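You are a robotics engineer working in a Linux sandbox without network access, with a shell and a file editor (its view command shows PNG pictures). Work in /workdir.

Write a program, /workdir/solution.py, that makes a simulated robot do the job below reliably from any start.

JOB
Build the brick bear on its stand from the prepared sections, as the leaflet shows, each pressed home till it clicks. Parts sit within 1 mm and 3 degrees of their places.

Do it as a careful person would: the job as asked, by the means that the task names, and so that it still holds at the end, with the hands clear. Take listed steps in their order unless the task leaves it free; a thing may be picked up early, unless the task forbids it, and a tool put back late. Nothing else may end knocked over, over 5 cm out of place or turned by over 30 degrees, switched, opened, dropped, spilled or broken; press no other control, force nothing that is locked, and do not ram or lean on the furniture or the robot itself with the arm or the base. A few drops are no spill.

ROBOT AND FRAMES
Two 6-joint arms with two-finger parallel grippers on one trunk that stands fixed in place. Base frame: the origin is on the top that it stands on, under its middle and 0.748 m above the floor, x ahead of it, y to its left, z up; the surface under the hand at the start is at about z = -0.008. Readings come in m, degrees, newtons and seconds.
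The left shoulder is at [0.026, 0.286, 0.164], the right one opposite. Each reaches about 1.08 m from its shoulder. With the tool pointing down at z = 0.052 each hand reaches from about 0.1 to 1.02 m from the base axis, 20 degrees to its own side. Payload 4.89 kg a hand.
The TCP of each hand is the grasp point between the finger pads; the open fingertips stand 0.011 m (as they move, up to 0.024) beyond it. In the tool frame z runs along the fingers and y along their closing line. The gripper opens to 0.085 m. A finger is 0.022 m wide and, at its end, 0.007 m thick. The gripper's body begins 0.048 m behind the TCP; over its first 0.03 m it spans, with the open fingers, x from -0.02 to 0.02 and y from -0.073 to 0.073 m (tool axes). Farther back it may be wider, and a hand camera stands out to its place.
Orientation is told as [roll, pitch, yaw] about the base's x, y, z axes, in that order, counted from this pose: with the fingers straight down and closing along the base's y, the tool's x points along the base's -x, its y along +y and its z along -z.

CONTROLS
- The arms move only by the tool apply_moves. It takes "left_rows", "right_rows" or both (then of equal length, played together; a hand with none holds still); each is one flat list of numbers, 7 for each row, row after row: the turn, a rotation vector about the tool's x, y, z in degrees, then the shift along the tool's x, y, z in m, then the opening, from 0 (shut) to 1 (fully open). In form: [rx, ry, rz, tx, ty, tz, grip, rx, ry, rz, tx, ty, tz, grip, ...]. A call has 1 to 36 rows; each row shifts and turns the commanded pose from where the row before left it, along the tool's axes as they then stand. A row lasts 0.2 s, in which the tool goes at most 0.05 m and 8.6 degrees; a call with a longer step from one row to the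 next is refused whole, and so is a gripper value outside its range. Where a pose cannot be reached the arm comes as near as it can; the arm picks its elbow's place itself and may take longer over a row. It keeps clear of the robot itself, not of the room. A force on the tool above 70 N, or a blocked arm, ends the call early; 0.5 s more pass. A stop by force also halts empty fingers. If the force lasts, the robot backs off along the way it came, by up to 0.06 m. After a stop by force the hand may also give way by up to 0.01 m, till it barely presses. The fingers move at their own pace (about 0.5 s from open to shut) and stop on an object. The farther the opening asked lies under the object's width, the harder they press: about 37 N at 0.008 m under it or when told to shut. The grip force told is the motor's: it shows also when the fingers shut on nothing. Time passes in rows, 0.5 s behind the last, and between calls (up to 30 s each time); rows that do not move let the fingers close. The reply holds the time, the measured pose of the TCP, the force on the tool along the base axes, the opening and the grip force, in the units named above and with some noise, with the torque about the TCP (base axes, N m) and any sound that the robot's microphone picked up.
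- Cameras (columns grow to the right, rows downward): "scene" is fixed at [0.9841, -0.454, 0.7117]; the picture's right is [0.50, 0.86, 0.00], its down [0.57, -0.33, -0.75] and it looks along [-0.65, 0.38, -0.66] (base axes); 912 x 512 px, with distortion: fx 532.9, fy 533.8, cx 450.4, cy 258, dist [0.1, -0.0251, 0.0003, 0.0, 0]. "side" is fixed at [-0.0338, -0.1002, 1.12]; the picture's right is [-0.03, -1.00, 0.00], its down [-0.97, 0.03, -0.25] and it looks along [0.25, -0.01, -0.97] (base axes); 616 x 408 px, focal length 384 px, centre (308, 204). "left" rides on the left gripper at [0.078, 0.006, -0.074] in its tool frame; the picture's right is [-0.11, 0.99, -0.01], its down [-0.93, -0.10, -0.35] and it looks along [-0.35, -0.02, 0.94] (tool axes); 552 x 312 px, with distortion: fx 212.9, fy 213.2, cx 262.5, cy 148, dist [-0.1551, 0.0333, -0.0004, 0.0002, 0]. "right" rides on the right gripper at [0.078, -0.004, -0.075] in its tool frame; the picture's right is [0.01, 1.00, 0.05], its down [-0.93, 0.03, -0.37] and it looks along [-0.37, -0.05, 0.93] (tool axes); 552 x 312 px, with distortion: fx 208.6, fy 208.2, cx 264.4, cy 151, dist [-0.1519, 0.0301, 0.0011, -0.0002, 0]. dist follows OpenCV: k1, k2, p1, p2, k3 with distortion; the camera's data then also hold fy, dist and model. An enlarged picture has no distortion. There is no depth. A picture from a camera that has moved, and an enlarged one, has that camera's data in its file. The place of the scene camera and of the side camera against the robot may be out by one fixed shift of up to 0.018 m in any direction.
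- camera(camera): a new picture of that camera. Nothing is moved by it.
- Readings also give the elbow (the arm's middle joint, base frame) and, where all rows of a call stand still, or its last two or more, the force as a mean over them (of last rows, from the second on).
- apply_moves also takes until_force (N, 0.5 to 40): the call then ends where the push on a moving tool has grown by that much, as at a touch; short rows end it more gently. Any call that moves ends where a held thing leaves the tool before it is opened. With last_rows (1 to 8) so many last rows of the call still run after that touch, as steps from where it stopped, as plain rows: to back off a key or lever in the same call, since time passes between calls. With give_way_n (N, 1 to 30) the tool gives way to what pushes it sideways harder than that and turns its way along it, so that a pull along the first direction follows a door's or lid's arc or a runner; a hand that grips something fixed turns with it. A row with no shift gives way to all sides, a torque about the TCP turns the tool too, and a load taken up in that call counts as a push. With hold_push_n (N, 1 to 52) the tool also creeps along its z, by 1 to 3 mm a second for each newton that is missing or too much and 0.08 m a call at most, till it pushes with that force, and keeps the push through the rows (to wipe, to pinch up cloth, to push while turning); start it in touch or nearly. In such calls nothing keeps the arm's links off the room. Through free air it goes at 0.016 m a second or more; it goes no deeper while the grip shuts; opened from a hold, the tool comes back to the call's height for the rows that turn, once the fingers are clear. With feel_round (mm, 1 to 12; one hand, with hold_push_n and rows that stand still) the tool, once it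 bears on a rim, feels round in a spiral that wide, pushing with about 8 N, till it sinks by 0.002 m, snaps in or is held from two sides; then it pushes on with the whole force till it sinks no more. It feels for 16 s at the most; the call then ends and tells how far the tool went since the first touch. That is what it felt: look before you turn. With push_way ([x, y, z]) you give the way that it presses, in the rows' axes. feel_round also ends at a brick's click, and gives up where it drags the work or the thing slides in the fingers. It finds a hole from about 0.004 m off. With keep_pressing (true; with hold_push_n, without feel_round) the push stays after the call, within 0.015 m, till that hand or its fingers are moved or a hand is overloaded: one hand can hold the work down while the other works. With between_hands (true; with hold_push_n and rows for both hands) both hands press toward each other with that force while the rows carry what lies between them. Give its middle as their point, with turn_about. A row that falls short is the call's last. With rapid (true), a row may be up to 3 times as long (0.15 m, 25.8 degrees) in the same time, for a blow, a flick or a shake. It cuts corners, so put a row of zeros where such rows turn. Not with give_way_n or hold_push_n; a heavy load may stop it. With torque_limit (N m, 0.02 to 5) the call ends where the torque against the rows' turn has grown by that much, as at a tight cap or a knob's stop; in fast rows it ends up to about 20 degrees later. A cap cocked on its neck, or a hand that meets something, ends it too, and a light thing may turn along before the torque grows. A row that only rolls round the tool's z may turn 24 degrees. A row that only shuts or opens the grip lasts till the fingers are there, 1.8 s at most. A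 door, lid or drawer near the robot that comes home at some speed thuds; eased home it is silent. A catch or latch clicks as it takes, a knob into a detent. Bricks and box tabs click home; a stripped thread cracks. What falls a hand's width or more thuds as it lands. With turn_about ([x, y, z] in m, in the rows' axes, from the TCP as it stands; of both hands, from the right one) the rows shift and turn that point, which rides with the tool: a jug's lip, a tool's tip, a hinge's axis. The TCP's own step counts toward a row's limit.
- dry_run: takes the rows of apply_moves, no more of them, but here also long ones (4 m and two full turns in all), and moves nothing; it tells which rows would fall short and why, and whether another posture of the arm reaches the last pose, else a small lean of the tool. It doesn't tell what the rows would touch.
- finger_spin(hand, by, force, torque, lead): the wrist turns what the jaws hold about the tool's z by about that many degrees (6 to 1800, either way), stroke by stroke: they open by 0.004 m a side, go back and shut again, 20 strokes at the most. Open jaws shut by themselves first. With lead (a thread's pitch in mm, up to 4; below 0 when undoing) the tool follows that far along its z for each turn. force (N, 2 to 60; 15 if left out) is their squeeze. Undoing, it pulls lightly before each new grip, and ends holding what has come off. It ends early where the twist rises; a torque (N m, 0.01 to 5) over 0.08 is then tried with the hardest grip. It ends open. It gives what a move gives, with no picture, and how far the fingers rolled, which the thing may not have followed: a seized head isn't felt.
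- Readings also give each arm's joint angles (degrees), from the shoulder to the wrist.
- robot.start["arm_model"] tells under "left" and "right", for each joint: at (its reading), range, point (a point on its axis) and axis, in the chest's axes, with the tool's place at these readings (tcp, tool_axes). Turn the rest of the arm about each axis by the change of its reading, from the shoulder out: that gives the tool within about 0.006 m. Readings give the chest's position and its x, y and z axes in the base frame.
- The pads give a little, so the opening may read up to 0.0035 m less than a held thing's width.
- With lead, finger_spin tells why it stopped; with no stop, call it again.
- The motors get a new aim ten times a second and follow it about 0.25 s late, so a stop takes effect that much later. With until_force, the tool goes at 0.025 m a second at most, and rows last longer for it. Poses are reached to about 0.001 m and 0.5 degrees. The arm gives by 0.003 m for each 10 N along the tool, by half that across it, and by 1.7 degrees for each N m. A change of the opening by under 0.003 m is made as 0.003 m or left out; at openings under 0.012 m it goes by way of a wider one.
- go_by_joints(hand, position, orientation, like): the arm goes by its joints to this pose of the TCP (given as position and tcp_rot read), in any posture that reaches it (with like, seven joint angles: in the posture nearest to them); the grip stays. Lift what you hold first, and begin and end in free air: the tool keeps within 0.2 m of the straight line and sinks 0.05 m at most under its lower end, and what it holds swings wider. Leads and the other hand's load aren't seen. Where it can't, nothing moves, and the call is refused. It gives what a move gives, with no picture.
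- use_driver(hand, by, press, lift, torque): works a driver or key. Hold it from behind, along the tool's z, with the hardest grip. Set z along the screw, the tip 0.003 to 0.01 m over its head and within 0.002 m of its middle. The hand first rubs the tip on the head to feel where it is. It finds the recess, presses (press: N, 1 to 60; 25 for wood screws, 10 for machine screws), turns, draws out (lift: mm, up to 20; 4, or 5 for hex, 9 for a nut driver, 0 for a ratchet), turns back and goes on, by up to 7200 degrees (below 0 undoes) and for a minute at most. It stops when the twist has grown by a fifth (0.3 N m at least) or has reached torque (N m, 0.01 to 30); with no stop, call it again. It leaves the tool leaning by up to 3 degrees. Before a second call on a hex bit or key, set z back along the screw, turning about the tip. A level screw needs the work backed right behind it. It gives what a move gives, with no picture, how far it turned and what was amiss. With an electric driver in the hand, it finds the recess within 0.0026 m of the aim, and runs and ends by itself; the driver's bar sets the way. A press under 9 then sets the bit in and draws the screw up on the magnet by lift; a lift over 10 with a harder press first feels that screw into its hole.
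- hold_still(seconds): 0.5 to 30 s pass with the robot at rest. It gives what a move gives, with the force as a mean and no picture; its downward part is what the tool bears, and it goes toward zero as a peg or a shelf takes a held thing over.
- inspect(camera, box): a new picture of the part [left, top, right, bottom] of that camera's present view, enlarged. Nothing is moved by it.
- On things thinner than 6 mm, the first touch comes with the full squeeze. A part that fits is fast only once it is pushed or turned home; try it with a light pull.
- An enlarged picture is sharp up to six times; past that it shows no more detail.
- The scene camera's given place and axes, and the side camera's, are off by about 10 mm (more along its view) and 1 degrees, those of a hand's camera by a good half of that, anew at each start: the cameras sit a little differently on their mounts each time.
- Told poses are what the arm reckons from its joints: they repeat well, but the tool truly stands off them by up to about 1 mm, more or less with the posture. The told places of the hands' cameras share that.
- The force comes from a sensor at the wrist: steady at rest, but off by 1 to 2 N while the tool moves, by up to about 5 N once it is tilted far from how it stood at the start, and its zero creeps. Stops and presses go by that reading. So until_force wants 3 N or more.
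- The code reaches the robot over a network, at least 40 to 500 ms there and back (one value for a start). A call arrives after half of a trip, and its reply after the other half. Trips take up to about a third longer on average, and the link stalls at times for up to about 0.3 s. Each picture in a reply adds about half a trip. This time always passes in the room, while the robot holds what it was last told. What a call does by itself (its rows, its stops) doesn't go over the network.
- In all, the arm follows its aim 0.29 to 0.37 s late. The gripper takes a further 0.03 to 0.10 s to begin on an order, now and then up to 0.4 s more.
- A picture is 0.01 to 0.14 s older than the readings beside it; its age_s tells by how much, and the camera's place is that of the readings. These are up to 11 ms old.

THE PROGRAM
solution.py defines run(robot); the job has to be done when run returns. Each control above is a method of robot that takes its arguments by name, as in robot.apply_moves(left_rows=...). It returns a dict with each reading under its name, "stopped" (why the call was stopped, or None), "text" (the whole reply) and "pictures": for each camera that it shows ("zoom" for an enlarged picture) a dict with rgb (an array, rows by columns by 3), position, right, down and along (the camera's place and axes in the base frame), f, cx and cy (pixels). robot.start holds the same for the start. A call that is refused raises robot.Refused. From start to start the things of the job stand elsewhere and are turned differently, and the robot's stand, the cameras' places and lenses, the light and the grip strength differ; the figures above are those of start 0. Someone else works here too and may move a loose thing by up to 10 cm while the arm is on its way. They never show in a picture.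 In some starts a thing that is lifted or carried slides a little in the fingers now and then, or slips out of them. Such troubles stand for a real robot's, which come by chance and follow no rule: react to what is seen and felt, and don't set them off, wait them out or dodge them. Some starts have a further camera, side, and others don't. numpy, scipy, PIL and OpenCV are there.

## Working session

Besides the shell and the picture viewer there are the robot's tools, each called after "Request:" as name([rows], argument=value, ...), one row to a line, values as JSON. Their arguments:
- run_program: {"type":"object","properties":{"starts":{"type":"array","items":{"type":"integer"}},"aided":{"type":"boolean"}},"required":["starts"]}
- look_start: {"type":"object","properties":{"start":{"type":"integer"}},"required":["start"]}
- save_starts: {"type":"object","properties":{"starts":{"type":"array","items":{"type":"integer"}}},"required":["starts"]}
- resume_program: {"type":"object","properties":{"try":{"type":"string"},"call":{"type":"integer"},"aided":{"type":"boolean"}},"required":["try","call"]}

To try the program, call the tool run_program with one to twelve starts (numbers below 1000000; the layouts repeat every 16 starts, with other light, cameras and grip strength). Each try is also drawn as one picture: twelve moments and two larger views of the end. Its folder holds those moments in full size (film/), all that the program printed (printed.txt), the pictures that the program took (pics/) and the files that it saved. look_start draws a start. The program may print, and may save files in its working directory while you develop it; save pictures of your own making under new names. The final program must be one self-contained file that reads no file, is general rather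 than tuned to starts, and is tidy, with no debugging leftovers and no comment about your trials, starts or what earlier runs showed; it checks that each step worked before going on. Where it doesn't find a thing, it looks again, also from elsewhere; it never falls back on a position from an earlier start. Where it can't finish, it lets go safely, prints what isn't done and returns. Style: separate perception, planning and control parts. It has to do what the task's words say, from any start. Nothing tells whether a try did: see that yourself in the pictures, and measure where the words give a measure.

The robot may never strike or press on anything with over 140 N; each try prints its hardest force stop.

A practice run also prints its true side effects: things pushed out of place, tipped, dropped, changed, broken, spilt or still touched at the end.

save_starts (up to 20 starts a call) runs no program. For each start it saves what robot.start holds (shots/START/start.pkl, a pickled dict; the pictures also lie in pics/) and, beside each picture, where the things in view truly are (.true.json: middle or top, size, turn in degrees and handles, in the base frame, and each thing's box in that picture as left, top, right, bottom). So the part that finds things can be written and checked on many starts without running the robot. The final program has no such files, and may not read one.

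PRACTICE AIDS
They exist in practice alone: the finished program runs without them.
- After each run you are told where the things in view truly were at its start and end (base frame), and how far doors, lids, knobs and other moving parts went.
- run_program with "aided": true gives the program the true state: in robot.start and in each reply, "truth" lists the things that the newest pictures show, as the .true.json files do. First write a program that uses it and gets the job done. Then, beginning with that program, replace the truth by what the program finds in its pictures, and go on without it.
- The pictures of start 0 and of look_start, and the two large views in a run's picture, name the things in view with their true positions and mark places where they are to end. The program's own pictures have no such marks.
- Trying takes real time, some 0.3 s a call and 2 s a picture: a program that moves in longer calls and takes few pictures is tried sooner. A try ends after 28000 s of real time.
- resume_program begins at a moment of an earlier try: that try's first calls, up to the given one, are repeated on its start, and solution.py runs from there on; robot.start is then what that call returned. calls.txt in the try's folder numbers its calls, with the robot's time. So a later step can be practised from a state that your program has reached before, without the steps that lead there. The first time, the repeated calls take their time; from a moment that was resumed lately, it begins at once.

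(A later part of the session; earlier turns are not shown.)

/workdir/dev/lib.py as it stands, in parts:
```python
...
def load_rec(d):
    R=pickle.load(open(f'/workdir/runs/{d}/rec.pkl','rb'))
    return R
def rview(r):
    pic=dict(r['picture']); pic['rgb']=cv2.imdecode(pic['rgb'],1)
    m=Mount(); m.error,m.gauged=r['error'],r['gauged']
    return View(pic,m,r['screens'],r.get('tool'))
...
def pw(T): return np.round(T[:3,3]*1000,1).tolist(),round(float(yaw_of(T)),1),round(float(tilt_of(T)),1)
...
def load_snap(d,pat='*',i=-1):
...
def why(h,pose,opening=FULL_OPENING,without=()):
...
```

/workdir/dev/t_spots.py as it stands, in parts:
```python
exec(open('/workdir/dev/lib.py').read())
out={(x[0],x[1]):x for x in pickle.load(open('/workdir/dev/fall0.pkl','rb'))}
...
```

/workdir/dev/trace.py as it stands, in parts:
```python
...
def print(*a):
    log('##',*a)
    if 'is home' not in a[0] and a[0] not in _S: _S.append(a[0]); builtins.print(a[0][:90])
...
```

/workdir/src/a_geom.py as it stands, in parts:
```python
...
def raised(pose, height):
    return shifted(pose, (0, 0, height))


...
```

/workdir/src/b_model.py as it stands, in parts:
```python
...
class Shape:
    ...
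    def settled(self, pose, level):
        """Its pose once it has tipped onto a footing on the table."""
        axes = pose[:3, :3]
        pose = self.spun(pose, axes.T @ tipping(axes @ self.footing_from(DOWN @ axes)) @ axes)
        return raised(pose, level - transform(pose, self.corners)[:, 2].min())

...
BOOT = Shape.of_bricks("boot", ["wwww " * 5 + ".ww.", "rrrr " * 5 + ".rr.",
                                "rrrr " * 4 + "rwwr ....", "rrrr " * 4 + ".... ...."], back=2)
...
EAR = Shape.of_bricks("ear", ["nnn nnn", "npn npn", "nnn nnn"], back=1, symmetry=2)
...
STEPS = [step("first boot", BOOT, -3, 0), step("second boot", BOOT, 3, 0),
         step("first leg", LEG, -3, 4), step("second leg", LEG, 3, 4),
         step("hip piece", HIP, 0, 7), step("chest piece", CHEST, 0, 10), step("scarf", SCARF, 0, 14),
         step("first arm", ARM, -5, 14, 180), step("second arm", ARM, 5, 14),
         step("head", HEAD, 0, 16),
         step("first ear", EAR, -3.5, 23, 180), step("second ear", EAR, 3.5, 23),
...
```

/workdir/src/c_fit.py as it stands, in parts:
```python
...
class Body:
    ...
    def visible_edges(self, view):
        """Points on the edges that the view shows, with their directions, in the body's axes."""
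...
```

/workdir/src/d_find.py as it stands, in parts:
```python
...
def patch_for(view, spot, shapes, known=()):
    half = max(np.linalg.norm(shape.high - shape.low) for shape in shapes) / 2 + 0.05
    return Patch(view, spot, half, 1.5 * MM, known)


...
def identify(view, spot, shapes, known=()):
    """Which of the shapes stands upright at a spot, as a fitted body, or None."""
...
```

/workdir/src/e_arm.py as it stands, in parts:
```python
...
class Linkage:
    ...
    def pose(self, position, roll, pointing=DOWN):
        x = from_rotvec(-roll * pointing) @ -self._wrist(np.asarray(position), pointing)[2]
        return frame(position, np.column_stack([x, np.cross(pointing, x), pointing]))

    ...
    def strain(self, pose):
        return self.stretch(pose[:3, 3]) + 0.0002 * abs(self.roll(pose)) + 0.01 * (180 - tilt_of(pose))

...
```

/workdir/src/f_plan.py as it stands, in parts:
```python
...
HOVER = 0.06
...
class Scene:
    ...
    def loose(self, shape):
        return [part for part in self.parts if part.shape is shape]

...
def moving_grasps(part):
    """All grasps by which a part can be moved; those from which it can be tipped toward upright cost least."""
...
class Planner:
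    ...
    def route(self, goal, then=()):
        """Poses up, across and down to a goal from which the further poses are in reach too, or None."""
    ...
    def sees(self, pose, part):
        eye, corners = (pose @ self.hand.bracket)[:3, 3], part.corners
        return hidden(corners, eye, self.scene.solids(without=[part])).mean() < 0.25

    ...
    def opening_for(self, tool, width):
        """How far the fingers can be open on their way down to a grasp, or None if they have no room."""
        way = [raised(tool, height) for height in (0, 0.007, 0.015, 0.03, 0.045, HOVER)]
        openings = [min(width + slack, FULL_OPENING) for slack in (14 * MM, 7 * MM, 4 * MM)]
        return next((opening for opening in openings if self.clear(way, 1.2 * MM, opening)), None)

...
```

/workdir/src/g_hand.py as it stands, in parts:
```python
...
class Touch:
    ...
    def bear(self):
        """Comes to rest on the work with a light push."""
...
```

Request:
run_program(starts=[0,1,2,4,5,6,8,9], aided=true)

```text
start 0: the program ran to its end; ended at 4289 s after 2296 calls; force stops 0; side effects: none; picture: runs/032_start0/film.png
truly, at the start (base frame, m): weighted stand middle [0.253, -0.107, 0.001], turned -91.0 degrees; brick bear boot middle [0.292, -0.001, 0.005], turned 31.0 degrees; brick bear boot middle [0.141, 0.273, 0.005], turned -129.0 degrees; brick bear leg middle [0.099, -0.002, 0.002], turned -150.0 degrees; brick bear leg middle [0.256, -0.298, 0.002], turned -48.0 degrees; brick bear hip piece middle [0.52, -0.386, 0.002], turned 130.0 degrees; brick bear chest piece middle [0.425, 0.262, 0.005], turned -111.0 degrees; brick bear scarf middle [0.186, -0.328, -0.001], turned -162.0 degrees; brick bear arm middle [0.156, -0.191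, 0.011], turned -95.0 degrees; brick bear arm middle [0.412, -0.174, 0.011], turned -149.0 degrees; brick bear head middle [0.406, 0.061, 0.015], turned -105.0 degrees; brick bear ear middle [0.244, 0.053, 0.001], turned 119.0 degrees; brick bear ear middle [0.285, -0.238, 0.001], turned -129.0 degrees; brick bear hat middle [0.072, -0.263, 0.005], turned -34.0 degrees; leaflet middle [0.574, -0.025, 0.118], turned -92.0 degrees
truly, at the end (base frame, m): weighted stand middle [0.253, -0.107, 0.001], turned -91.0 degrees; brick bear boot middle [0.245, -0.083, 0.021], turned -91.0 degrees; brick bear boot middle [0.244, -0.131, 0.021], turned -91.0 degrees; brick bear leg middle [0.252, -0.131, 0.044], turned -91.0 degrees; brick bear leg middle [0.253, -0.083, 0.044], turned -1.0 degrees; brick bear hip piece middle [0.253, -0.107, 0.063], turned -91.0 degrees; brick bear chest piece middle [0.253, -0.107, 0.085], turned -91.0 degrees; brick bear scarf middle [0.249, -0.107, 0.105], turned -91.0 degrees; brick bear arm middle [0.254, -0.067, 0.116], turned 89.0 degrees; brick bear arm middle [0.253, -0.147, 0.117], turned -91.0 degrees; brick bear head middle [0.249, -0.107, 0.133], turned -91.0 degrees; brick bear ear middle [0.253, -0.079, 0.164], turned 89.0 degrees; brick bear ear middle [0.34, 0.06, 0.0], turned 0.0 degrees; brick bear hat middle [0.072, -0.263, 0.005], turned -34.0 degrees
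Setback: dropped on purpose.
Setback: the right arm was stopped: stopped in row 5 (right hand): the held thing left the
Setback: the hip piece slid in the fingers.
Setback: the arm lies otherwise than was planned for.
Setback: the right arm has no free way.
Setback: the ear is not where it was.
Setback: no hand can take the ear to its seat.
Giving up: there were too many setbacks in a row.
Not done: second ear, hat.

start 1: the program ran to its end; ended at 2647 s after 1274 calls; force stops 0; side effects: none; picture: runs/032_start1/film.png
truly, at the start (base frame, m): weighted stand middle [0.325, -0.065, 0.006], turned 173.0 degrees; brick bear boot middle [0.239, 0.37, 0.011], turned 47.0 degrees; brick bear boot middle [0.418, -0.179, 0.011], turned 16.0 degrees; brick bear leg middle [0.336, -0.188, 0.008], turned -116.0 degrees; brick bear leg middle [0.373, -0.393, 0.008], turned 119.0 degrees; brick bear hip piece middle [0.239, 0.12, 0.008], turned -153.0 degrees; brick bear chest piece middle [0.373, 0.27, 0.011], turned 109.0 degrees; brick bear scarf middle [0.229, -0.189, 0.004], turned 98.0 degrees; brick bear arm middle [0.424, 0.046, 0.016], turned -54.0 degrees; brick bear arm middle [0.31, 0.254, 0.016], turned -148.0 degrees; brick bear head middle [0.168, -0.04, 0.02], turned 54.0 degrees; brick bear ear middle [0.564, 0.261, 0.007], turned 174.0 degrees; brick bear ear middle [0.356, -0.281, 0.007], turned 137.0 degrees; brick bear hat middle [0.424, 0.143, 0.01], turned -30.0 degrees; leaflet middle [0.604, -0.033, 0.132], turned -93.0 degrees
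truly, at the end (base frame, m): weighted stand middle [0.325, -0.065, 0.006], turned 173.0 degrees; brick bear boot middle [0.303, -0.054, 0.027], turned 173.0 degrees; brick bear boot middle [0.35, -0.06, 0.027], turned 173.0 degrees; brick bear leg middle [0.302, -0.062, 0.049], turned -7.0 degrees; brick bear leg middle [0.349, -0.068, 0.049], turned 173.0 degrees; brick bear hip piece middle [0.325, -0.065, 0.068], turned 173.0 degrees; brick bear chest piece middle [0.325, -0.065, 0.091], turned 173.0 degrees; brick bear scarf middle [0.326, -0.061, 0.11], turned 173.0 degrees; brick bear arm middle [0.365, -0.07, 0.122], turned -7.0 degrees; brick bear arm middle [0.286, -0.06, 0.122], turned 173.0 degrees; brick bear head middle [0.326, -0.062, 0.139], turned 173.0 degrees; brick bear ear middle [0.298, -0.062, 0.17], turned 173.0 degrees; brick bear ear middle [0.353, -0.069, 0.17], turned -7.0 degrees; brick bear hat middle [0.325, -0.066, 0.173], turned -7.0 degrees
Setback: dropped on purpose.
Setback: the head is not where it was.
The bear is built.

start 2: the program ran to its end; ended at 2083 s after 1361 calls; force stops 0; side effects: none; picture: runs/032_start2/film.png
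truly, at the start (base frame, m): weighted stand middle [0.246, 0.157, 0.009], turned 17.0 degrees; brick bear boot middle [0.303, -0.381, 0.014], turned 30.0 degrees; brick bear boot middle [0.444, -0.275, 0.014], turned -145.0 degrees; brick bear leg middle [0.395, 0.356, 0.01], turned 127.0 degrees; brick bear leg middle [0.48, 0.199, 0.01], turned 88.0 degrees; brick bear hip piece middle [0.466, 0.125, 0.01], turned 146.0 degrees; brick bear chest piece middle [0.389, -0.121, 0.014], turned 153.0 degrees; brick bear scarf middle [0.342, -0.277, 0.007], turned 156.0 degrees; brick bear arm middle [0.28, 0.033, 0.019], turned -125.0 degrees; brick bear arm middle [0.476, 0.262, 0.019], turned -39.0 degrees; brick bear head middle [0.406, -0.017, 0.023], turned -89.0 degrees; brick bear ear middle [0.397, 0.186, 0.01], turned -20.0 degrees; brick bear ear middle [0.248, -0.04, 0.01], turned 92.0 degrees; brick bear hat middle [0.337, 0.277, 0.013], turned -29.0 degrees; leaflet middle [0.66, -0.031, 0.124], turned -85.0 degrees
truly, at the end (base frame, m): weighted stand middle [0.246, 0.157, 0.009], turned 17.0 degrees; brick bear boot middle [0.226, 0.142, 0.03], turned 17.0 degrees; brick bear boot middle [0.272, 0.156, 0.03], turned 17.0 degrees; brick bear leg middle [0.269, 0.164, 0.052], turned -163.0 degrees; brick bear leg middle [0.224, 0.15, 0.052], turned -163.0 degrees; brick bear hip piece middle [0.246, 0.157, 0.071], turned 17.0 degrees; brick bear chest piece middle [0.246, 0.157, 0.094], turned 17.0 degrees; brick bear scarf middle [0.248, 0.153, 0.113], turned 17.0 degrees; brick bear arm middle [0.285, 0.169, 0.125], turned 17.0 degrees; brick bear arm middle [0.208, 0.146, 0.125], turned -163.0 degrees; brick bear head middle [0.247, 0.154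, 0.142], turned 17.0 degrees; brick bear ear middle [0.273, 0.166, 0.173], turned 17.0 degrees; brick bear ear middle [0.219, 0.149, 0.173], turned 17.0 degrees; brick bear hat middle [0.246, 0.158, 0.176], turned 17.0 degrees
Setback: dropped on purpose.
Setback: the leg lies otherwise than was planned for.
Setback: the leg slid in the fingers.
Setback: the right arm was stopped: stopped in row 5 (right hand): the held thing left the
Setback: the fingers did not close well on the arm.
Setback: the arm is not where it was.
The bear is built.

start 4: the program ran to its end; ended at 1908 s after 1247 calls; force stops 0; side effects: none; picture: runs/032_start4/film.png
truly, at the start (base frame, m): weighted stand middle [0.398, -0.3, 0.0], turned -174.0 degrees; brick bear boot middle [0.377, 0.142, 0.005], turned -12.0 degrees; brick bear boot middle [0.164, -0.043, 0.005], turned -134.0 degrees; brick bear leg middle [0.21, -0.223, 0.001], turned 79.0 degrees; brick bear leg middle [0.213, -0.084, 0.001], turned -163.0 degrees; brick bear hip piece middle [0.292, -0.104, 0.001], turned -40.0 degrees; brick bear chest piece middle [0.354, 0.019, 0.005], turned 14.0 degrees; brick bear scarf middle [0.277, -0.414, -0.002], turned 19.0 degrees; brick bear arm middle [0.243, 0.027, 0.01], turned 76.0 degrees; brick bear arm middle [0.405, 0.252, 0.01], turned -115.0 degrees; brick bear head middle [0.252, 0.192, 0.014], turned -26.0 degrees; brick bear ear middle [0.124, 0.292, 0.001], turned -168.0 degrees; brick bear ear middle [0.285, 0.349, 0.001], turned 54.0 degrees; brick bear hat middle [0.485, -0.025, 0.004], turned 66.0 degrees; leaflet middle [0.623, -0.036, 0.129], turned -89.0 degrees
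truly, at the end (base frame, m): weighted stand middle [0.398, -0.3, 0.0], turned -174.0 degrees; brick bear boot middle [0.421, -0.289, 0.021], turned -174.0 degrees; brick bear boot middle [0.374, -0.295, 0.021], turned -174.0 degrees; brick bear leg middle [0.375, -0.302, 0.043], turned 6.0 degrees; brick bear leg middle [0.422, -0.297, 0.043], turned -174.0 degrees; brick bear hip piece middle [0.398, -0.3, 0.062], turned -174.0 degrees; brick bear chest piece middle [0.398, -0.3, 0.085], turned -174.0 degrees; brick bear scarf middle [0.398, -0.296, 0.104], turned -174.0 degrees; brick bear arm middle [0.359, -0.304, 0.116], turned -174.0 degrees; brick bear arm middle [0.438, -0.296, 0.116], turned 6.0 degrees; brick bear head middle [0.398, -0.296, 0.133], turned -174.0 degrees; brick bear ear middle [0.426, -0.297, 0.164], turned -174.0 degrees; brick bear ear middle [0.37, -0.303, 0.164], turned 6.0 degrees; brick bear hat middle [0.398, -0.3, 0.167], turned 96.0 degrees
Setback: dropped on purpose.
Setback: the leg lies otherwise than was planned for.
Setback: the arm slid in the fingers.
Setback: the head is not where it was.
The bear is built.

start 5: the program ran to its end; ended at 706 s after 440 calls; force stops 0; side effects: none; picture: runs/032_start5/film.png
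truly, at the start (base frame, m): weighted stand middle [0.355, 0.076, 0.002], turned -85.0 degrees; brick bear boot middle [0.478, 0.335, 0.007], turned 86.0 degrees; brick bear boot middle [0.361, 0.353, 0.007], turned -1.0 degrees; brick bear leg middle [0.262, 0.289, 0.003], turned 155.0 degrees; brick bear leg middle [0.164, -0.081, 0.003], turned -15.0 degrees; brick bear hip piece middle [0.346, 0.231, 0.003], turned 77.0 degrees; brick bear chest piece middle [0.503, 0.244, 0.007], turned 176.0 degrees; brick bear scarf middle [0.317, -0.179, 0.0], turned 92.0 degrees; brick bear arm middle [0.325, -0.107, 0.012], turned 49.0 degrees; brick bear arm middle [0.252, -0.015, 0.012], turned 141.0 degrees; brick bear head middle [0.177, 0.085, 0.016], turned 81.0 degrees; brick bear ear middle [0.212, 0.246, 0.003], turned 139.0 degrees; brick bear ear middle [0.402, -0.166, 0.003], turned -164.0 degrees; brick bear hat middle [0.343, -0.25, 0.006], turned -121.0 degrees; leaflet middle [0.625, -0.023, 0.13], turned -93.0 degrees
truly, at the end (base frame, m): weighted stand middle [0.355, 0.076, 0.002], turned -85.0 degrees; brick bear boot middle [0.384, 0.114, 0.023], turned -56.0 degrees; brick bear boot middle [0.2, -0.181, 0.007], turned -90.0 degrees; brick bear leg middle [0.262, 0.289, 0.003], turned 155.0 degrees; brick bear leg middle [0.164, -0.081, 0.003], turned -15.0 degrees; brick bear hip piece middle [0.346, 0.231, 0.003], turned 77.0 degrees; brick bear chest piece middle [0.503, 0.244, 0.007], turned 176.0 degrees; brick bear scarf middle [0.317, -0.179, 0.0], turned 92.0 degrees; brick bear arm middle [0.325, -0.107, 0.012], turned 49.0 degrees; brick bear arm middle [0.252, -0.015, 0.012], turned 141.0 degrees; brick bear head middle [0.177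, 0.085, 0.016], turned 81.0 degrees; brick bear ear middle [0.212, 0.246, 0.003], turned 139.0 degrees; brick bear ear middle [0.402, -0.166, 0.003], turned -164.0 degrees; brick bear hat middle [0.343, -0.25, 0.006], turned -121.0 degrees
Setback: dropped on purpose.
Setback: the boot is not where it was.
Setback: the boot met something above its seat.
Setback: the boot slid in the fingers.
Giving up: there were too many setbacks in a row.
Not done: first boot, second boot, first leg, second leg, hip piece, chest piece, scarf, f

start 6: the program ran to its end; ended at 2052 s after 1252 calls; force stops 0; side effects: none; picture: runs/032_start6/film.png
truly, at the start (base frame, m): weighted stand middle [0.335, -0.011, 0.004], turned -178.0 degrees; brick bear boot middle [0.129, 0.255, 0.008], turned -109.0 degrees; brick bear boot middle [0.48, -0.154, 0.008], turned 175.0 degrees; brick bear leg middle [0.192, -0.331, 0.005], turned -175.0 degrees; brick bear leg middle [0.393, -0.165, 0.005], turned 178.0 degrees; brick bear hip piece middle [0.411, -0.339, 0.005], turned -34.0 degrees; brick bear chest piece middle [0.492, 0.078, 0.008], turned 165.0 degrees; brick bear scarf middle [0.482, -0.011, 0.002], turned 158.0 degrees; brick bear arm middle [0.319, 0.109, 0.014], turned 124.0 degrees; brick bear arm middle [0.189, 0.19, 0.014], turned -92.0 degrees; brick bear head middle [0.399, 0.218, 0.018], turned -178.0 degrees; brick bear ear middle [0.434, 0.404, 0.004], turned -77.0 degrees; brick bear ear middle [0.277, 0.068, 0.004], turned -154.0 degrees; brick bear hat middle [0.39, 0.324, 0.008], turned 31.0 degrees; leaflet middle [0.648, 0.097, 0.126], turned -90.0 degrees
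truly, at the end (base frame, m): weighted stand middle [0.335, -0.011, 0.004], turned -178.0 degrees; brick bear boot middle [0.359, -0.002, 0.024], turned -178.0 degrees; brick bear boot middle [0.311, -0.004, 0.024], turned -178.0 degrees; brick bear leg middle [0.311, -0.012, 0.047], turned 2.0 degrees; brick bear leg middle [0.359, -0.01, 0.047], turned -178.0 degrees; brick bear hip piece middle [0.335, -0.011, 0.066], turned -178.0 degrees; brick bear chest piece middle [0.335, -0.011, 0.088], turned -178.0 degrees; brick bear scarf middle [0.335, -0.007, 0.108], turned -178.0 degrees; brick bear arm middle [0.375, -0.01, 0.12], turned 2.0 degrees; brick bear arm middle [0.295, -0.012, 0.12], turned -178.0 degrees; brick bear head middle [0.335, -0.007, 0.137], turned -178.0 degrees; brick bear ear middle [0.364, -0.01, 0.168], turned -178.0 degrees; brick bear ear middle [0.382, 0.033, 0.023], turned 59.0 degrees; brick bear hat middle [0.39, 0.324, 0.008], turned 31.0 degrees
Setback: dropped on purpose.
Setback: no hand can take the ear to its seat.
Giving up: there were too many setbacks in a row.
Not done: second ear, hat.

start 8: the program ran to its end; ended at 1824 s after 1217 calls; force stops 0; side effects: none; picture: runs/032_start8/film.png
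truly, at the start (base frame, m): weighted stand middle [0.183, -0.139, 0.0], turned 130.0 degrees; brick bear boot middle [0.525, 0.272, 0.005], turned 91.0 degrees; brick bear boot middle [0.342, -0.198, 0.005], turned 27.0 degrees; brick bear leg middle [0.298, 0.232, 0.002], turned 3.0 degrees; brick bear leg middle [0.378, 0.058, 0.002], turned 39.0 degrees; brick bear hip piece middle [0.485, -0.214, 0.002], turned -80.0 degrees; brick bear chest piece middle [0.264, 0.053, 0.005], turned -158.0 degrees; brick bear scarf middle [0.113, -0.289, -0.002], turned -57.0 degrees; brick bear arm middle [0.299, -0.139, 0.01], turned 20.0 degrees; brick bear arm middle [0.17, -0.023, 0.01], turned -34.0 degrees; brick bear head middle [0.357, 0.15, 0.014], turned 95.0 degrees; brick bear ear middle [0.323, -0.361, 0.001], turned 65.0 degrees; brick bear ear middle [0.377, -0.136, 0.001], turned 67.0 degrees; brick bear hat middle [0.458, -0.329, 0.004], turned 146.0 degrees; leaflet middle [0.678, -0.116, 0.131], turned -89.0 degrees
truly, at the end (base frame, m): weighted stand middle [0.183, -0.139, 0.0], turned 130.0 degrees; brick bear boot middle [0.174, -0.115, 0.021], turned 130.0 degrees; brick bear boot middle [0.205, -0.152, 0.021], turned 130.0 degrees; brick bear leg middle [0.168, -0.12, 0.043], turned -50.0 degrees; brick bear leg middle [0.198, -0.157, 0.043], turned 40.0 degrees; brick bear hip piece middle [0.183, -0.139, 0.063], turned 130.0 degrees; brick bear chest piece middle [0.183, -0.139, 0.085], turned 130.0 degrees; brick bear scarf middle [0.186, -0.136, 0.104], turned 130.0 degrees; brick bear arm middle [0.157, -0.108, 0.116], turned 130.0 degrees; brick bear arm middle [0.208, -0.17, 0.116], turned -51.0 degrees; brick bear head middle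 [0.186, -0.137, 0.133], turned 130.0 degrees; brick bear ear middle [0.164, -0.118, 0.164], turned 129.0 degrees; brick bear ear middle [0.2, -0.161, 0.164], turned 129.0 degrees; brick bear hat middle [0.182, -0.139, 0.167], turned 40.0 degrees
Setback: the right arm was stopped: stopped in row 5 (right hand): the held thing left the
Setback: dropped on purpose.
Setback: the boot lies otherwise than was planned for.
Setback: the scarf slid in the fingers.
Setback: the head slid in the fingers.
Setback: the left arm was stopped: stopped in row 7 (left hand): the held thing left the t
Setback: the fingers did not close well on the ear.
Setback: the ear is not where it was.
The bear is built.

start 9: the program ran to its end; ended at 1268 s after 679 calls; force stops 0; side effects: none; picture: runs/032_start9/film.png
truly, at the start (base frame, m): weighted stand middle [0.163, 0.121, 0.003], turned 76.0 degrees; brick bear boot middle [0.208, -0.027, 0.008], turned 53.0 degrees; brick bear boot middle [0.332, 0.277, 0.008], turned 4.0 degrees; brick bear leg middle [0.366, 0.151, 0.004], turned 10.0 degrees; brick bear leg middle [0.414, -0.044, 0.004], turned 23.0 degrees; brick bear hip piece middle [0.423, 0.362, 0.004], turned 74.0 degrees; brick bear chest piece middle [0.442, 0.076, 0.008], turned -92.0 degrees; brick bear scarf middle [0.215, -0.202, 0.001], turned 106.0 degrees; brick bear arm middle [0.38, 0.292, 0.013], turned -119.0 degrees; brick bear arm middle [0.152, 0.29, 0.013], turned -92.0 degrees; brick bear head middle [0.298, 0.058, 0.017], turned 173.0 degrees; brick bear ear middle [0.297, 0.141, 0.004], turned -95.0 degrees; brick bear ear middle [0.321, -0.247, 0.004], turned -86.0 degrees; brick bear hat middle [0.213, 0.34, 0.007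], turned -161.0 degrees; leaflet middle [0.66, 0.03, 0.13], turned -94.0 degrees
truly, at the end (base frame, m): weighted stand middle [0.163, 0.121, 0.003], turned 76.0 degrees; brick bear boot middle [0.165, 0.096, 0.024], turned 76.0 degrees; brick bear boot middle [0.176, 0.143, 0.024], turned 76.0 degrees; brick bear leg middle [0.169, 0.144, 0.046], turned 76.0 degrees; brick bear leg middle [0.157, 0.098, 0.046], turned 76.0 degrees; brick bear hip piece middle [0.163, 0.121, 0.065], turned 76.0 degrees; brick bear chest piece middle [0.163, 0.121, 0.088], turned 76.0 degrees; brick bear scarf middle [0.229, 0.046, 0.001], turned 86.0 degrees; brick bear arm middle [0.32, -0.061, 0.013], turned 180.0 degrees; brick bear arm middle [0.152, 0.29, 0.013], turned -92.0 degrees; brick bear head middle [0.337, -0.014, 0.017], turned 173.0 degrees; brick bear ear middle [0.297, 0.141, 0.004], turned -95.0 degrees; brick bear ear middle [0.321, -0.247, 0.004], turned -86.0 degrees; brick bear hat middle [0.441, 0.221, 0.007], turned -179.0 degrees
Setback: dropped on purpose.
Setback: the head is not where it was.
Setback: no hand can take the scarf to its seat.
Giving up: there were too many setbacks in a row.
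Not done: scarf, first arm, second arm, head, first ear, second ear, hat.
```

```bash
cd /workdir && mkdir -p bak/src032 && cp src/*.py bak/src032/; cat dev/lg.sh; grep -av "^[0-9]* \(hover\|push\|press\|slides\|find_studs\|dry\|spots\|SCAN\|inhand\)" runs/032_start5/log.txt | sed -n '/STEP/,$p' | cut -c1-150 | head -42
```

```text
#!/bin/bash
# compact log view
for d in "$@"; do echo "== $d"; grep -E "GAUGE|AWKWARD|##|PICK|PUT|seatable|Traceback|cpu" $d/log.txt | grep -v "is home" | sed 's/np.float64//' | cut -c1-${W:-130}; echo "scans $(grep -c SCAN $d/log.txt)"; grep " dry " $d/log.txt | sed -E 's/^[0-9]+ dry (.) [0-9]+ row [0-9]+: /\1 /' | cut -c1-38 | sort | uniq -c | tr -s ' ' | tr '\n' ';'; echo; done
179 STEP first boot
179 PICK left boot ([469.2, 336.0, -7.3], 85.3, 0.0) roll 78 lean 0 2
204 id 28 [477.0, 342.0] 1 0 ('boot', ([469.4, 335.4, -7.8], 85.6, 0.0), '0.80 2.99') true d2 t0
214 DROP boot [371.0, 96.4, 56.7] None
221 ## Setback: dropped on purpose.
226 id 30 [393.0, 108.0] 10 1 ('boot', ([388.3, 113.3, 5.4], -52.3, 0.7), '0.98 2.72') true d5 t0
226 id 31 [238.0, -535.0] 10 0 None
226 STEP first boot
226 PICK left boot ([360.8, 361.1, -7.3], -0.9, 0.0) roll -14 lean 0 2
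239 id 32 [368.0, 354.0] 1 1 None
239 confirm None
244 id 34 [283.0, 401.0] 10 1 ('boot', ([280.3, 401.8, -6.4], -1.2, 2.1), '0.99 3.02') true d2 t0
244 ## Setback: the boot is not where it was.
249 STEP first boot
249 park left
256 PICK left boot ([280.3, 401.8, -6.4], -1.2, 2.1) roll -24 lean 18 0
267 id 35 [284.0, 395.0] 1 1 ('boot', ([280.0, 402.9, -6.9], -1.2, 0.6), '0.97 2.84') true d2 t0
279 putplan (([200.3, -186.1, 18.5], 90.0), 18, 0)
293 ! left row 16 the force on the tool cha None [1.1 0.2 1.5] [199.7, -186.5, 18.4]
296 PUT left ([207.4, -180.3, -7.3], -89.3, 0.0)
296 PICK left boot ([207.4, -180.3, -7.3], -89.3, 0.0) roll -25 lean 0 2
300 id 37 [200.0, -187.0] 1 1 ('boot', ([207.8, -180.2, -7.8], -89.6, 0.0), '0.79 2.90') true d2 t0
315 bear [-0.83 -0.77 -0.13 0. 0.01 0.06] 0.86
319 ! left row 3 the force on the tool cha None [-0.1 -0.8 0.8] [345.1, 99.6, 51.3]
319 ## Setback: the boot met something above its seat.
321 putplan (([200.3, -179.7, 16.8], 90.0), 0, 0)
333 ! left row 18 the force on the tool cha None [-0.2 0. 1.3] [201.0, -179.9, 16.3]
337 PUT left ([208.6, -180.2, -7.3], -89.9, 0.0)
337 STEP first boot
337 PICK left boot ([208.6, -180.2, -7.3], -89.9, 0.0) roll -26 lean 0 2
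340 id 40 [201.0, -187.0] 1 1 ('boot', ([208.9, -179.4, -7.9], -89.8, 0.0), '0.82 2.93') true d2 t0
355 bear [ 0.22 0.15 -0.02 0.01 0.01 -0.01] 0.87
359 ! left row 3 the force on the tool cha None [ 0. -0.6 0.6] [345.3, 99.4, 51.8]
359 ## Setback: the boot met something above its seat.
361 putplan (([200.3, -179.6, 17.3], 90.0), 0, 0)
373 ! left row 17 the force on the tool cha None [ 0.5 -0.6 1.1] [199.8, -179.5, 16.2]
376 PUT left ([207.5, -179.8, -7.3], -89.8, 0.0)
376 STEP first boot
376 PICK left boot ([207.5, -179.8, -7.3], -89.8, 0.0) roll -25 lean 0 2
380 id 43 [200.0, -187.0] 1 1 ('boot', ([208.0, -179.2, -7.9], -89.9, 0.0), '0.81 2.92') true d2 t0
395 bear [ 0.04 -0.23 -0.23 0.01 0.01 -0. ] 0.87
399 ! left row 2 the force on the tool cha None [-0.5 -0.7 0.8] [344.9, 98.6, 52.6]
```

```bash
cd /workdir && grep -av "^[0-9]* \(hover\|push\|press\|slides\|find_studs\|dry\|spots\|SCAN\|inhand\|park\)" runs/032_start0/log.txt | sed -n '/STEP first ear/,$p' | cut -c1-140 | head -70
```

```text
1948 STEP first ear
1948 PICK right ear ([243.8, 52.6, -8.0], 118.7, 0.0) roll 65 lean 0 2
1957 id 110 [242.0, 56.0] 1 0 None
1957 confirm None
1961 id 112 [198.0, 578.0] 3 0 None
1961 ## Setback: the ear is not where it was.
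1965 STEP first ear
1965 PICK right ear ([255.3, 124.6, -8.2], 124.6, 0.0) roll 68 lean 0 2
1969 id 113 [253.0, 128.0] 1 1 ('ear', ([255.1, 125.4, 11.1], -55.1, 180.0), '0.89 2.90') true d1 t0
1969 socket 0.09 180
1983 bear [-0.46 -0.07 -0.23 0. 0. -0.01] 0.83
2003 ! right None click [-0.32 -0.98 8.27]
2004 INSERTED True
2006 TAMP
2036 TAMPED True 1
2036 ## The first ear is home.
2036 STEP second ear
2036 PICK right ear ([285.7, -238.2, -8.0], 51.0, 0.0) roll 39 lean 0 2
2041 id 116 [288.0, -235.0] 1 1 ('ear', ([285.4, -238.4, 11.1], 50.6, 180.0), '0.76 3.04') true d1 t0
2041 socket 0.13 180
2052 DROP ear [253.4, -81.6, 221.8] None
2058 ## Setback: dropped on purpose.
2062 id 118 [183.0, 40.0] 3 1 ('ear', ([193.7, 38.6, -0.1], 100.1, 90.0), '0.75 2.86') true d0 t90
2062 id 119 [550.0, 523.0] 3 0 None
2062 id 120 [665.0, 565.0] 3 0 None
2062 id 121 [-55.0, 533.0] 3 0 None
2062 STEP second ear
2083 PICK right ear ([193.7, 38.6, -0.1], 100.1, 90.0) roll -48 lean 0 0
2096 id 122 [188.0, 38.0] 1 1 ('ear', ([174.6, 35.6, -0.1], 100.5, 90.0), '0.79 2.78') true d0 t90
2096 socket 0.19 90
2107 putplan (([340.0, 60.5, 18.3], -90.0), 0, 90)
2120 ! right row 18 the force on the tool cha None [0.3 1.1 1. ] [340.7, 61.0, 18.4]
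2123 PUT right ([340.7, 70.1, -0.0], -0.0, 90.0)
2137 PICK right ear ([340.7, 70.1, -0.0], -0.0, 90.0) roll 44 lean 0 0
2151 id 124 [341.0, 64.0] 1 1 ('ear', ([340.9, 51.3, -0.1], 0.0, 90.0), '0.75 3.04') true d0 t90
2151 socket 0.09 90
2162 putplan (([279.9, 80.3, 18.5], -90.0), 0, 90)
2172 ! right row 17 the force on the tool cha None [0.7 0.9 0.7] [280.3, 79.7, 18.4]
2175 PUT right ([280.4, 89.0, -0.0], 179.9, 90.0)
2189 PICK right ear ([280.4, 89.0, -0.0], 179.9, 90.0) roll 38 lean 0 0
2203 id 126 [280.0, 83.0] 1 1 ('ear', ([280.3, 70.3, -0.1], 179.9, 90.0), '0.76 2.95') true d0 t90
2203 socket 0.06 90
2214 putplan (([339.9, 60.5, 19.1], -90.0), 0, 90)
2224 ! right row 16 the force on the tool cha None [0.8 0.5 0.6] [340.0, 60.8, 18.9]
2227 PUT right ([340.0, 69.8, -0.0], 0.0, 90.0)
2241 PICK right ear ([340.0, 69.8, -0.0], 0.0, 90.0) roll 44 lean 0 0
2255 id 128 [340.0, 64.0] 1 1 ('ear', ([339.8, 50.9, -0.1], -0.1, 90.0), '0.75 3.01') true d1 t90
2255 socket 0.08 90
2266 putplan (([279.9, 80.2, 20.2], -90.0), 0, 90)
2277 ! right row 18 the force on the tool cha None [0.7 0.5 0.6] [280.4, 80.4, 19.8]
2280 PUT right ([280.4, 89.9, -0.0], -179.9, 90.0)
2280 ## Setback: no hand can take the ear to its seat.
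2282 STEP second ear
2295 PICK right ear ([280.4, 89.9, -0.0], -179.9, 90.0) roll 38 lean 0 0
2309 id 130 [280.0, 84.0] 1 1 ('ear', ([280.4, 70.6, -0.1], -0.1, 90.0), '0.76 2.96') true d0 t90
2309 socket 0.08 90
2320 putplan (([339.9, 60.5, 17.9], -90.0), 0, 90)
2330 ! right row 17 the force on the tool cha None [0.4 0.4 0.6] [340.3, 60.6, 18.3]
2333 PUT right ([340.4, 69.8, -0.0], 179.8, 90.0)
2347 PICK right ear ([340.4, 69.8, -0.0], 179.8, 90.0) roll 44 lean 0 0
2361 id 132 [340.0, 64.0] 1 1 ('ear', ([340.4, 51.4, -0.1], -0.1, 90.0), '0.77 2.97') true d0 t90
2361 socket 0.11 90
2373 putplan (([279.9, 80.2, 18.7], -90.0), 0, 90)
2383 ! right row 17 the force on the tool cha None [0.4 0.2 0.4] [280.2, 80.3, 18.5]
2386 PUT right ([280.2, 89.7, -0.0], -179.9, 90.0)
2400 PICK right ear ([280.2, 89.7, -0.0], -179.9, 90.0) roll 38 lean 0 0
2414 id 134 [280.0, 84.0] 1 1 ('ear', ([280.4, 70.4, -0.1], 179.9, 90.0), '0.75 2.94') true d0 t90
2414 socket 0.06 90
2426 putplan (([339.9, 59.4, 18.4], -90.0), 0, 90)
2436 ! right row 17 the force on the tool cha None [0.5 0.1 0.7] [340.2, 59.5, 18.2]
```

```bash
cd /workdir && awk '$1>=2123 && $1<=2138' runs/032_start0/log.txt | cut -c1-110 | uniq -c -f1 | head; for s in 6 9; do echo == $s; grep -av "^[0-9]* \(hover\|push\|press\|slides\|find_studs\|spots\|SCAN\|inhand\|park\)" runs/032_start$s/log.txt | grep -a -B9 -m1 "no hand can" | cut -c1-140; done; python3 - <<'EOF'
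exec(open('/workdir/dev/lib.py').read())
r=load_rec('032_start5')[35]; v=rview(r)
pa=patch_for(v,r['spot'],[BOOT]); P=r['result'][1]
for f,p in((fit_freely,P),(fit_on_table,BOOT.settled(P,r['level']))):
    b=f(pa,BOOT,p); print(pw(b.pose),b.support,b.evidence,len(b.visible_edges(v)[0]))
b=identify(v,r['spot'],[BOOT]); print(pw(b.pose),b.support,b.evidence,r['level'])
EOF
```

```text
      1 2123 PUT right ([340.7, 70.1, -0.0], -0.0, 90.0)
      1 2123 park right
      1 2137 PICK right ear ([340.7, 70.1, -0.0], -0.0, 90.0) roll 44 lean 0 0
== 6
1915 ## The first ear is home.
1915 STEP second ear
1915 PICK left ear ([280.4, 200.2, -5.2], 0.0, 0.0) roll 19 lean 0 2
1920 id 111 [285.0, 201.0] 1 0 ('ear', ([281.1, 200.2, -5.2], -0.7, 0.0), '0.78 2.29') true d0 t0
1928 DROP ear [350.8, 15.9, 242.3] thud
1933 ## Setback: dropped on purpose.
1937 id 113 [310.0, -13.0] 3 1 ('ear', ([310.2, -8.0, -5.2], 90.9, 0.0), '0.63 1.08') true d85 t90
1937 socket 0.09 180
1937 STEP second ear
1952 ## Setback: no hand can take the ear to its seat.
== 9
1184 id 73 [224.0, 56.0] 6 1 ('scarf', ([226.1, 46.3, 4.3], 86.4, 177.3), '0.92 3.00') true d8 t0
1184 socket 0.17 177
1184 id 74 [225.0, -580.0] 6 0 None
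1184 STEP scarf
1207 PICK right head ([297.3, 53.5, -5.6], 173.2, 0.0) roll 34 lean 0 0
1221 id 75 [299.0, 70.0] 1 0 None
1221 confirm None
1225 ## Setback: the head is not where it was.
1228 STEP scarf
1242 ## Setback: no hand can take the scarf to its seat.
([280.0, 402.9, -7.0], -1.2, 0.6) 0.9699979835715778 76963.39373661154 139
([280.2, 402.7, -7.3], -1.3, 0.0) 0.8478058566851006 76963.39373661154 140
([280.2, 402.7, -7.3], -1.3, 0.0) 0.8480552900372272 76963.39373661154 -0.0073430846993924916
```

```bash
cd /workdir && python3 - <<'EOF'
exec(open('/workdir/dev/lib.py').read())
b=load_snap('032_start0','11_2282'); sc=b.scene; p=sc.loose(EAR)[0]; print(pw(p.pose),p.pose[:3,2],pw(sc.bear.pose))
G=sorted(moving_grasps(p),key=lambda g:g.cost)
for h in b.crew.hands:
    seen=set()
    for g in G:
        T=p.pose@g.tool; k=tuple(np.round(T[:3,:3],1).ravel())
        if k in seen or g.cost>2.4: continue
        seen.add(k); a=raised(T,HOVER)
        print(h.side,round(g.cost,2),T[:3,2],T[:3,0],'strain %.2f'%h.linkage.strain(T),h.plan.opening_for(T,g.width),h.plan.sees(a,p),bool(h.plan.route(a,[T])),why(h,T,g.width+.004)[:2])
EOF
grep -n "def strain" -A8 src/e_arm.py
```

```text
99:    def strain(self, pose):
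100-        return self.stretch(pose[:3, 3]) + 0.0002 * abs(self.roll(pose)) + 0.01 * (180 - tilt_of(pose))
101-
102-    def cuts_base(self, a, b):
103-        """Whether the straight line between two poses leads close by the arm's own base."""
104-        radii = [self.polar(point)[0] for point in np.linspace(a[:3, 3], b[:3, 3], 12)]
105-        return min(radii) < min(radii[0], radii[-1], 0.35) - 0.005
106-
107-    def around_base(self, radius, bearing, height):Traceback (most recent call last):
  File "<stdin>", line 2, in <module>
  File "<string>", line 55, in load_snap
IndexError: list index out of range
```

```bash
cd /workdir && ls runs/032_start0/ | grep snap_11 | head -4; cat > dev/t_why.py <<'EOF'
exec(open('/workdir/dev/lib.py').read())
b=load_snap(sys.argv[1],sys.argv[2],int(sys.argv[3])); sc=b.scene
for p in sc.loose(STEPS[b.crew.done].shape):
  print(pw(p.pose),p.pose[:3,2],pw(sc.bear.pose))
  G=sorted(moving_grasps(p),key=lambda g:g.cost)
  for h in b.crew.hands:
    seen=set()
    for g in G:
        T=p.pose@g.tool; k=tuple(np.round(T[:3,:3],1).ravel())
        if k in seen or len(seen)>=int(sys.argv[4]): continue
        seen.add(k); a=raised(T,HOVER)
        print(h.side,round(g.cost,2),T[:3,2],T[:3,0],'strain %.2f'%h.linkage.strain(T),h.plan.opening_for(T,g.width),h.plan.sees(a,p),bool(h.plan.route(a,[T])),why(h,T,g.width+.004)[:2])
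EOF
python3 dev/t_why.py 032_start0 '11_*' 2 7
```

```text
snap_11_2036.pkl
snap_11_2061.pkl
snap_11_2281.pkl
snap_11_2492.pkl
([280.4, 89.9, -0.0], -179.9, 90.0) [ 0. -1.  0.] ([252.9, -106.7, -8.0], -91.2, 0.0)
left -0.19 [-0.    0.57 -0.82] [ 0.   -0.82 -0.57] strain 0.49 None True False [('ear', 'hand', [-4.0, 14.0, 23.0], 2), ('bear', 'link', 6, -22)]
left -0.19 [-0.    0.82 -0.57] [-0.    0.57  0.82] strain 0.66 None True False [('ear', 'hand', [-11.0, -14.0, 23.0], 2), ('bear', 'link', 5, -49)]
left 0.57 [-0.    0.31 -0.95] [ 0.   -0.95 -0.31] strain 0.32 None True False [('ear', 'hand', [4.0, 14.0, 14.0], 2), ('bear', 'hand', [90.0, 26.0, -125.0], 0)]
left 0.71 [-0.    0.57 -0.82] [-0.    0.82  0.57] strain 0.46 None True True [('ear', 'hand', [-11.0, 14.0, 23.0], 2), ('bear', 'link', 6, -22)]
left 2.51 [ 0.   -0.31 -0.95] [ 0.   -0.95  0.31] strain 0.33 0.03799999999999993 True True [('ear', 'hand', [-4.0, 14.0, 14.0], 2)]
left 2.51 [ 0.   -0.57 -0.82] [ 0.   -0.82  0.57] strain 0.50 0.03799999999999993 True True [('ear', 'hand', [-11.0, 14.0, 23.0], 2)]
left 2.51 [ 0.   -0.31 -0.95] [-0.    0.95 -0.31] strain 0.32 0.03799999999999993 True True [('ear', 'hand', [-4.0, -14.0, 23.0], 2)]
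right -0.19 [-0.    0.57 -0.82] [ 0.   -0.82 -0.57] strain 0.37 None True False [('ear', 'hand', [-4.0, 14.0, 23.0], 2), ('bear', 'link', 5, -33)]
right -0.19 [-0.    0.82 -0.57] [-0.    0.57  0.82] strain 0.58 None True False [('ear', 'hand', [-11.0, -14.0, 23.0], 2), ('bear', 'link', 5, -60)]
right 0.57 [-0.    0.31 -0.95] [ 0.   -0.95 -0.31] strain 0.21 None True False [('ear', 'hand', [4.0, 14.0, 14.0], 2), ('bear', 'link', 4, -5)]
right 0.71 [-0.    0.57 -0.82] [-0.    0.82  0.57] strain 0.39 None True True [('ear', 'hand', [-11.0, 14.0, 23.0], 2), ('bear', 'link', 5, -33)]
right 2.51 [ 0.   -0.31 -0.95] [ 0.   -0.95  0.31] strain 0.22 0.03799999999999993 True True [('ear', 'hand', [-4.0, 14.0, 14.0], 2)]
right 2.51 [ 0.   -0.57 -0.82] [ 0.   -0.82  0.57] strain 0.39 0.03799999999999993 True True [('ear', 'hand', [-11.0, 14.0, 23.0], 2)]
right 2.51 [ 0.   -0.31 -0.95] [-0.    0.95 -0.31] strain 0.24 0.03799999999999993 True True [('ear', 'hand', [-4.0, -14.0, 23.0], 2)]
```

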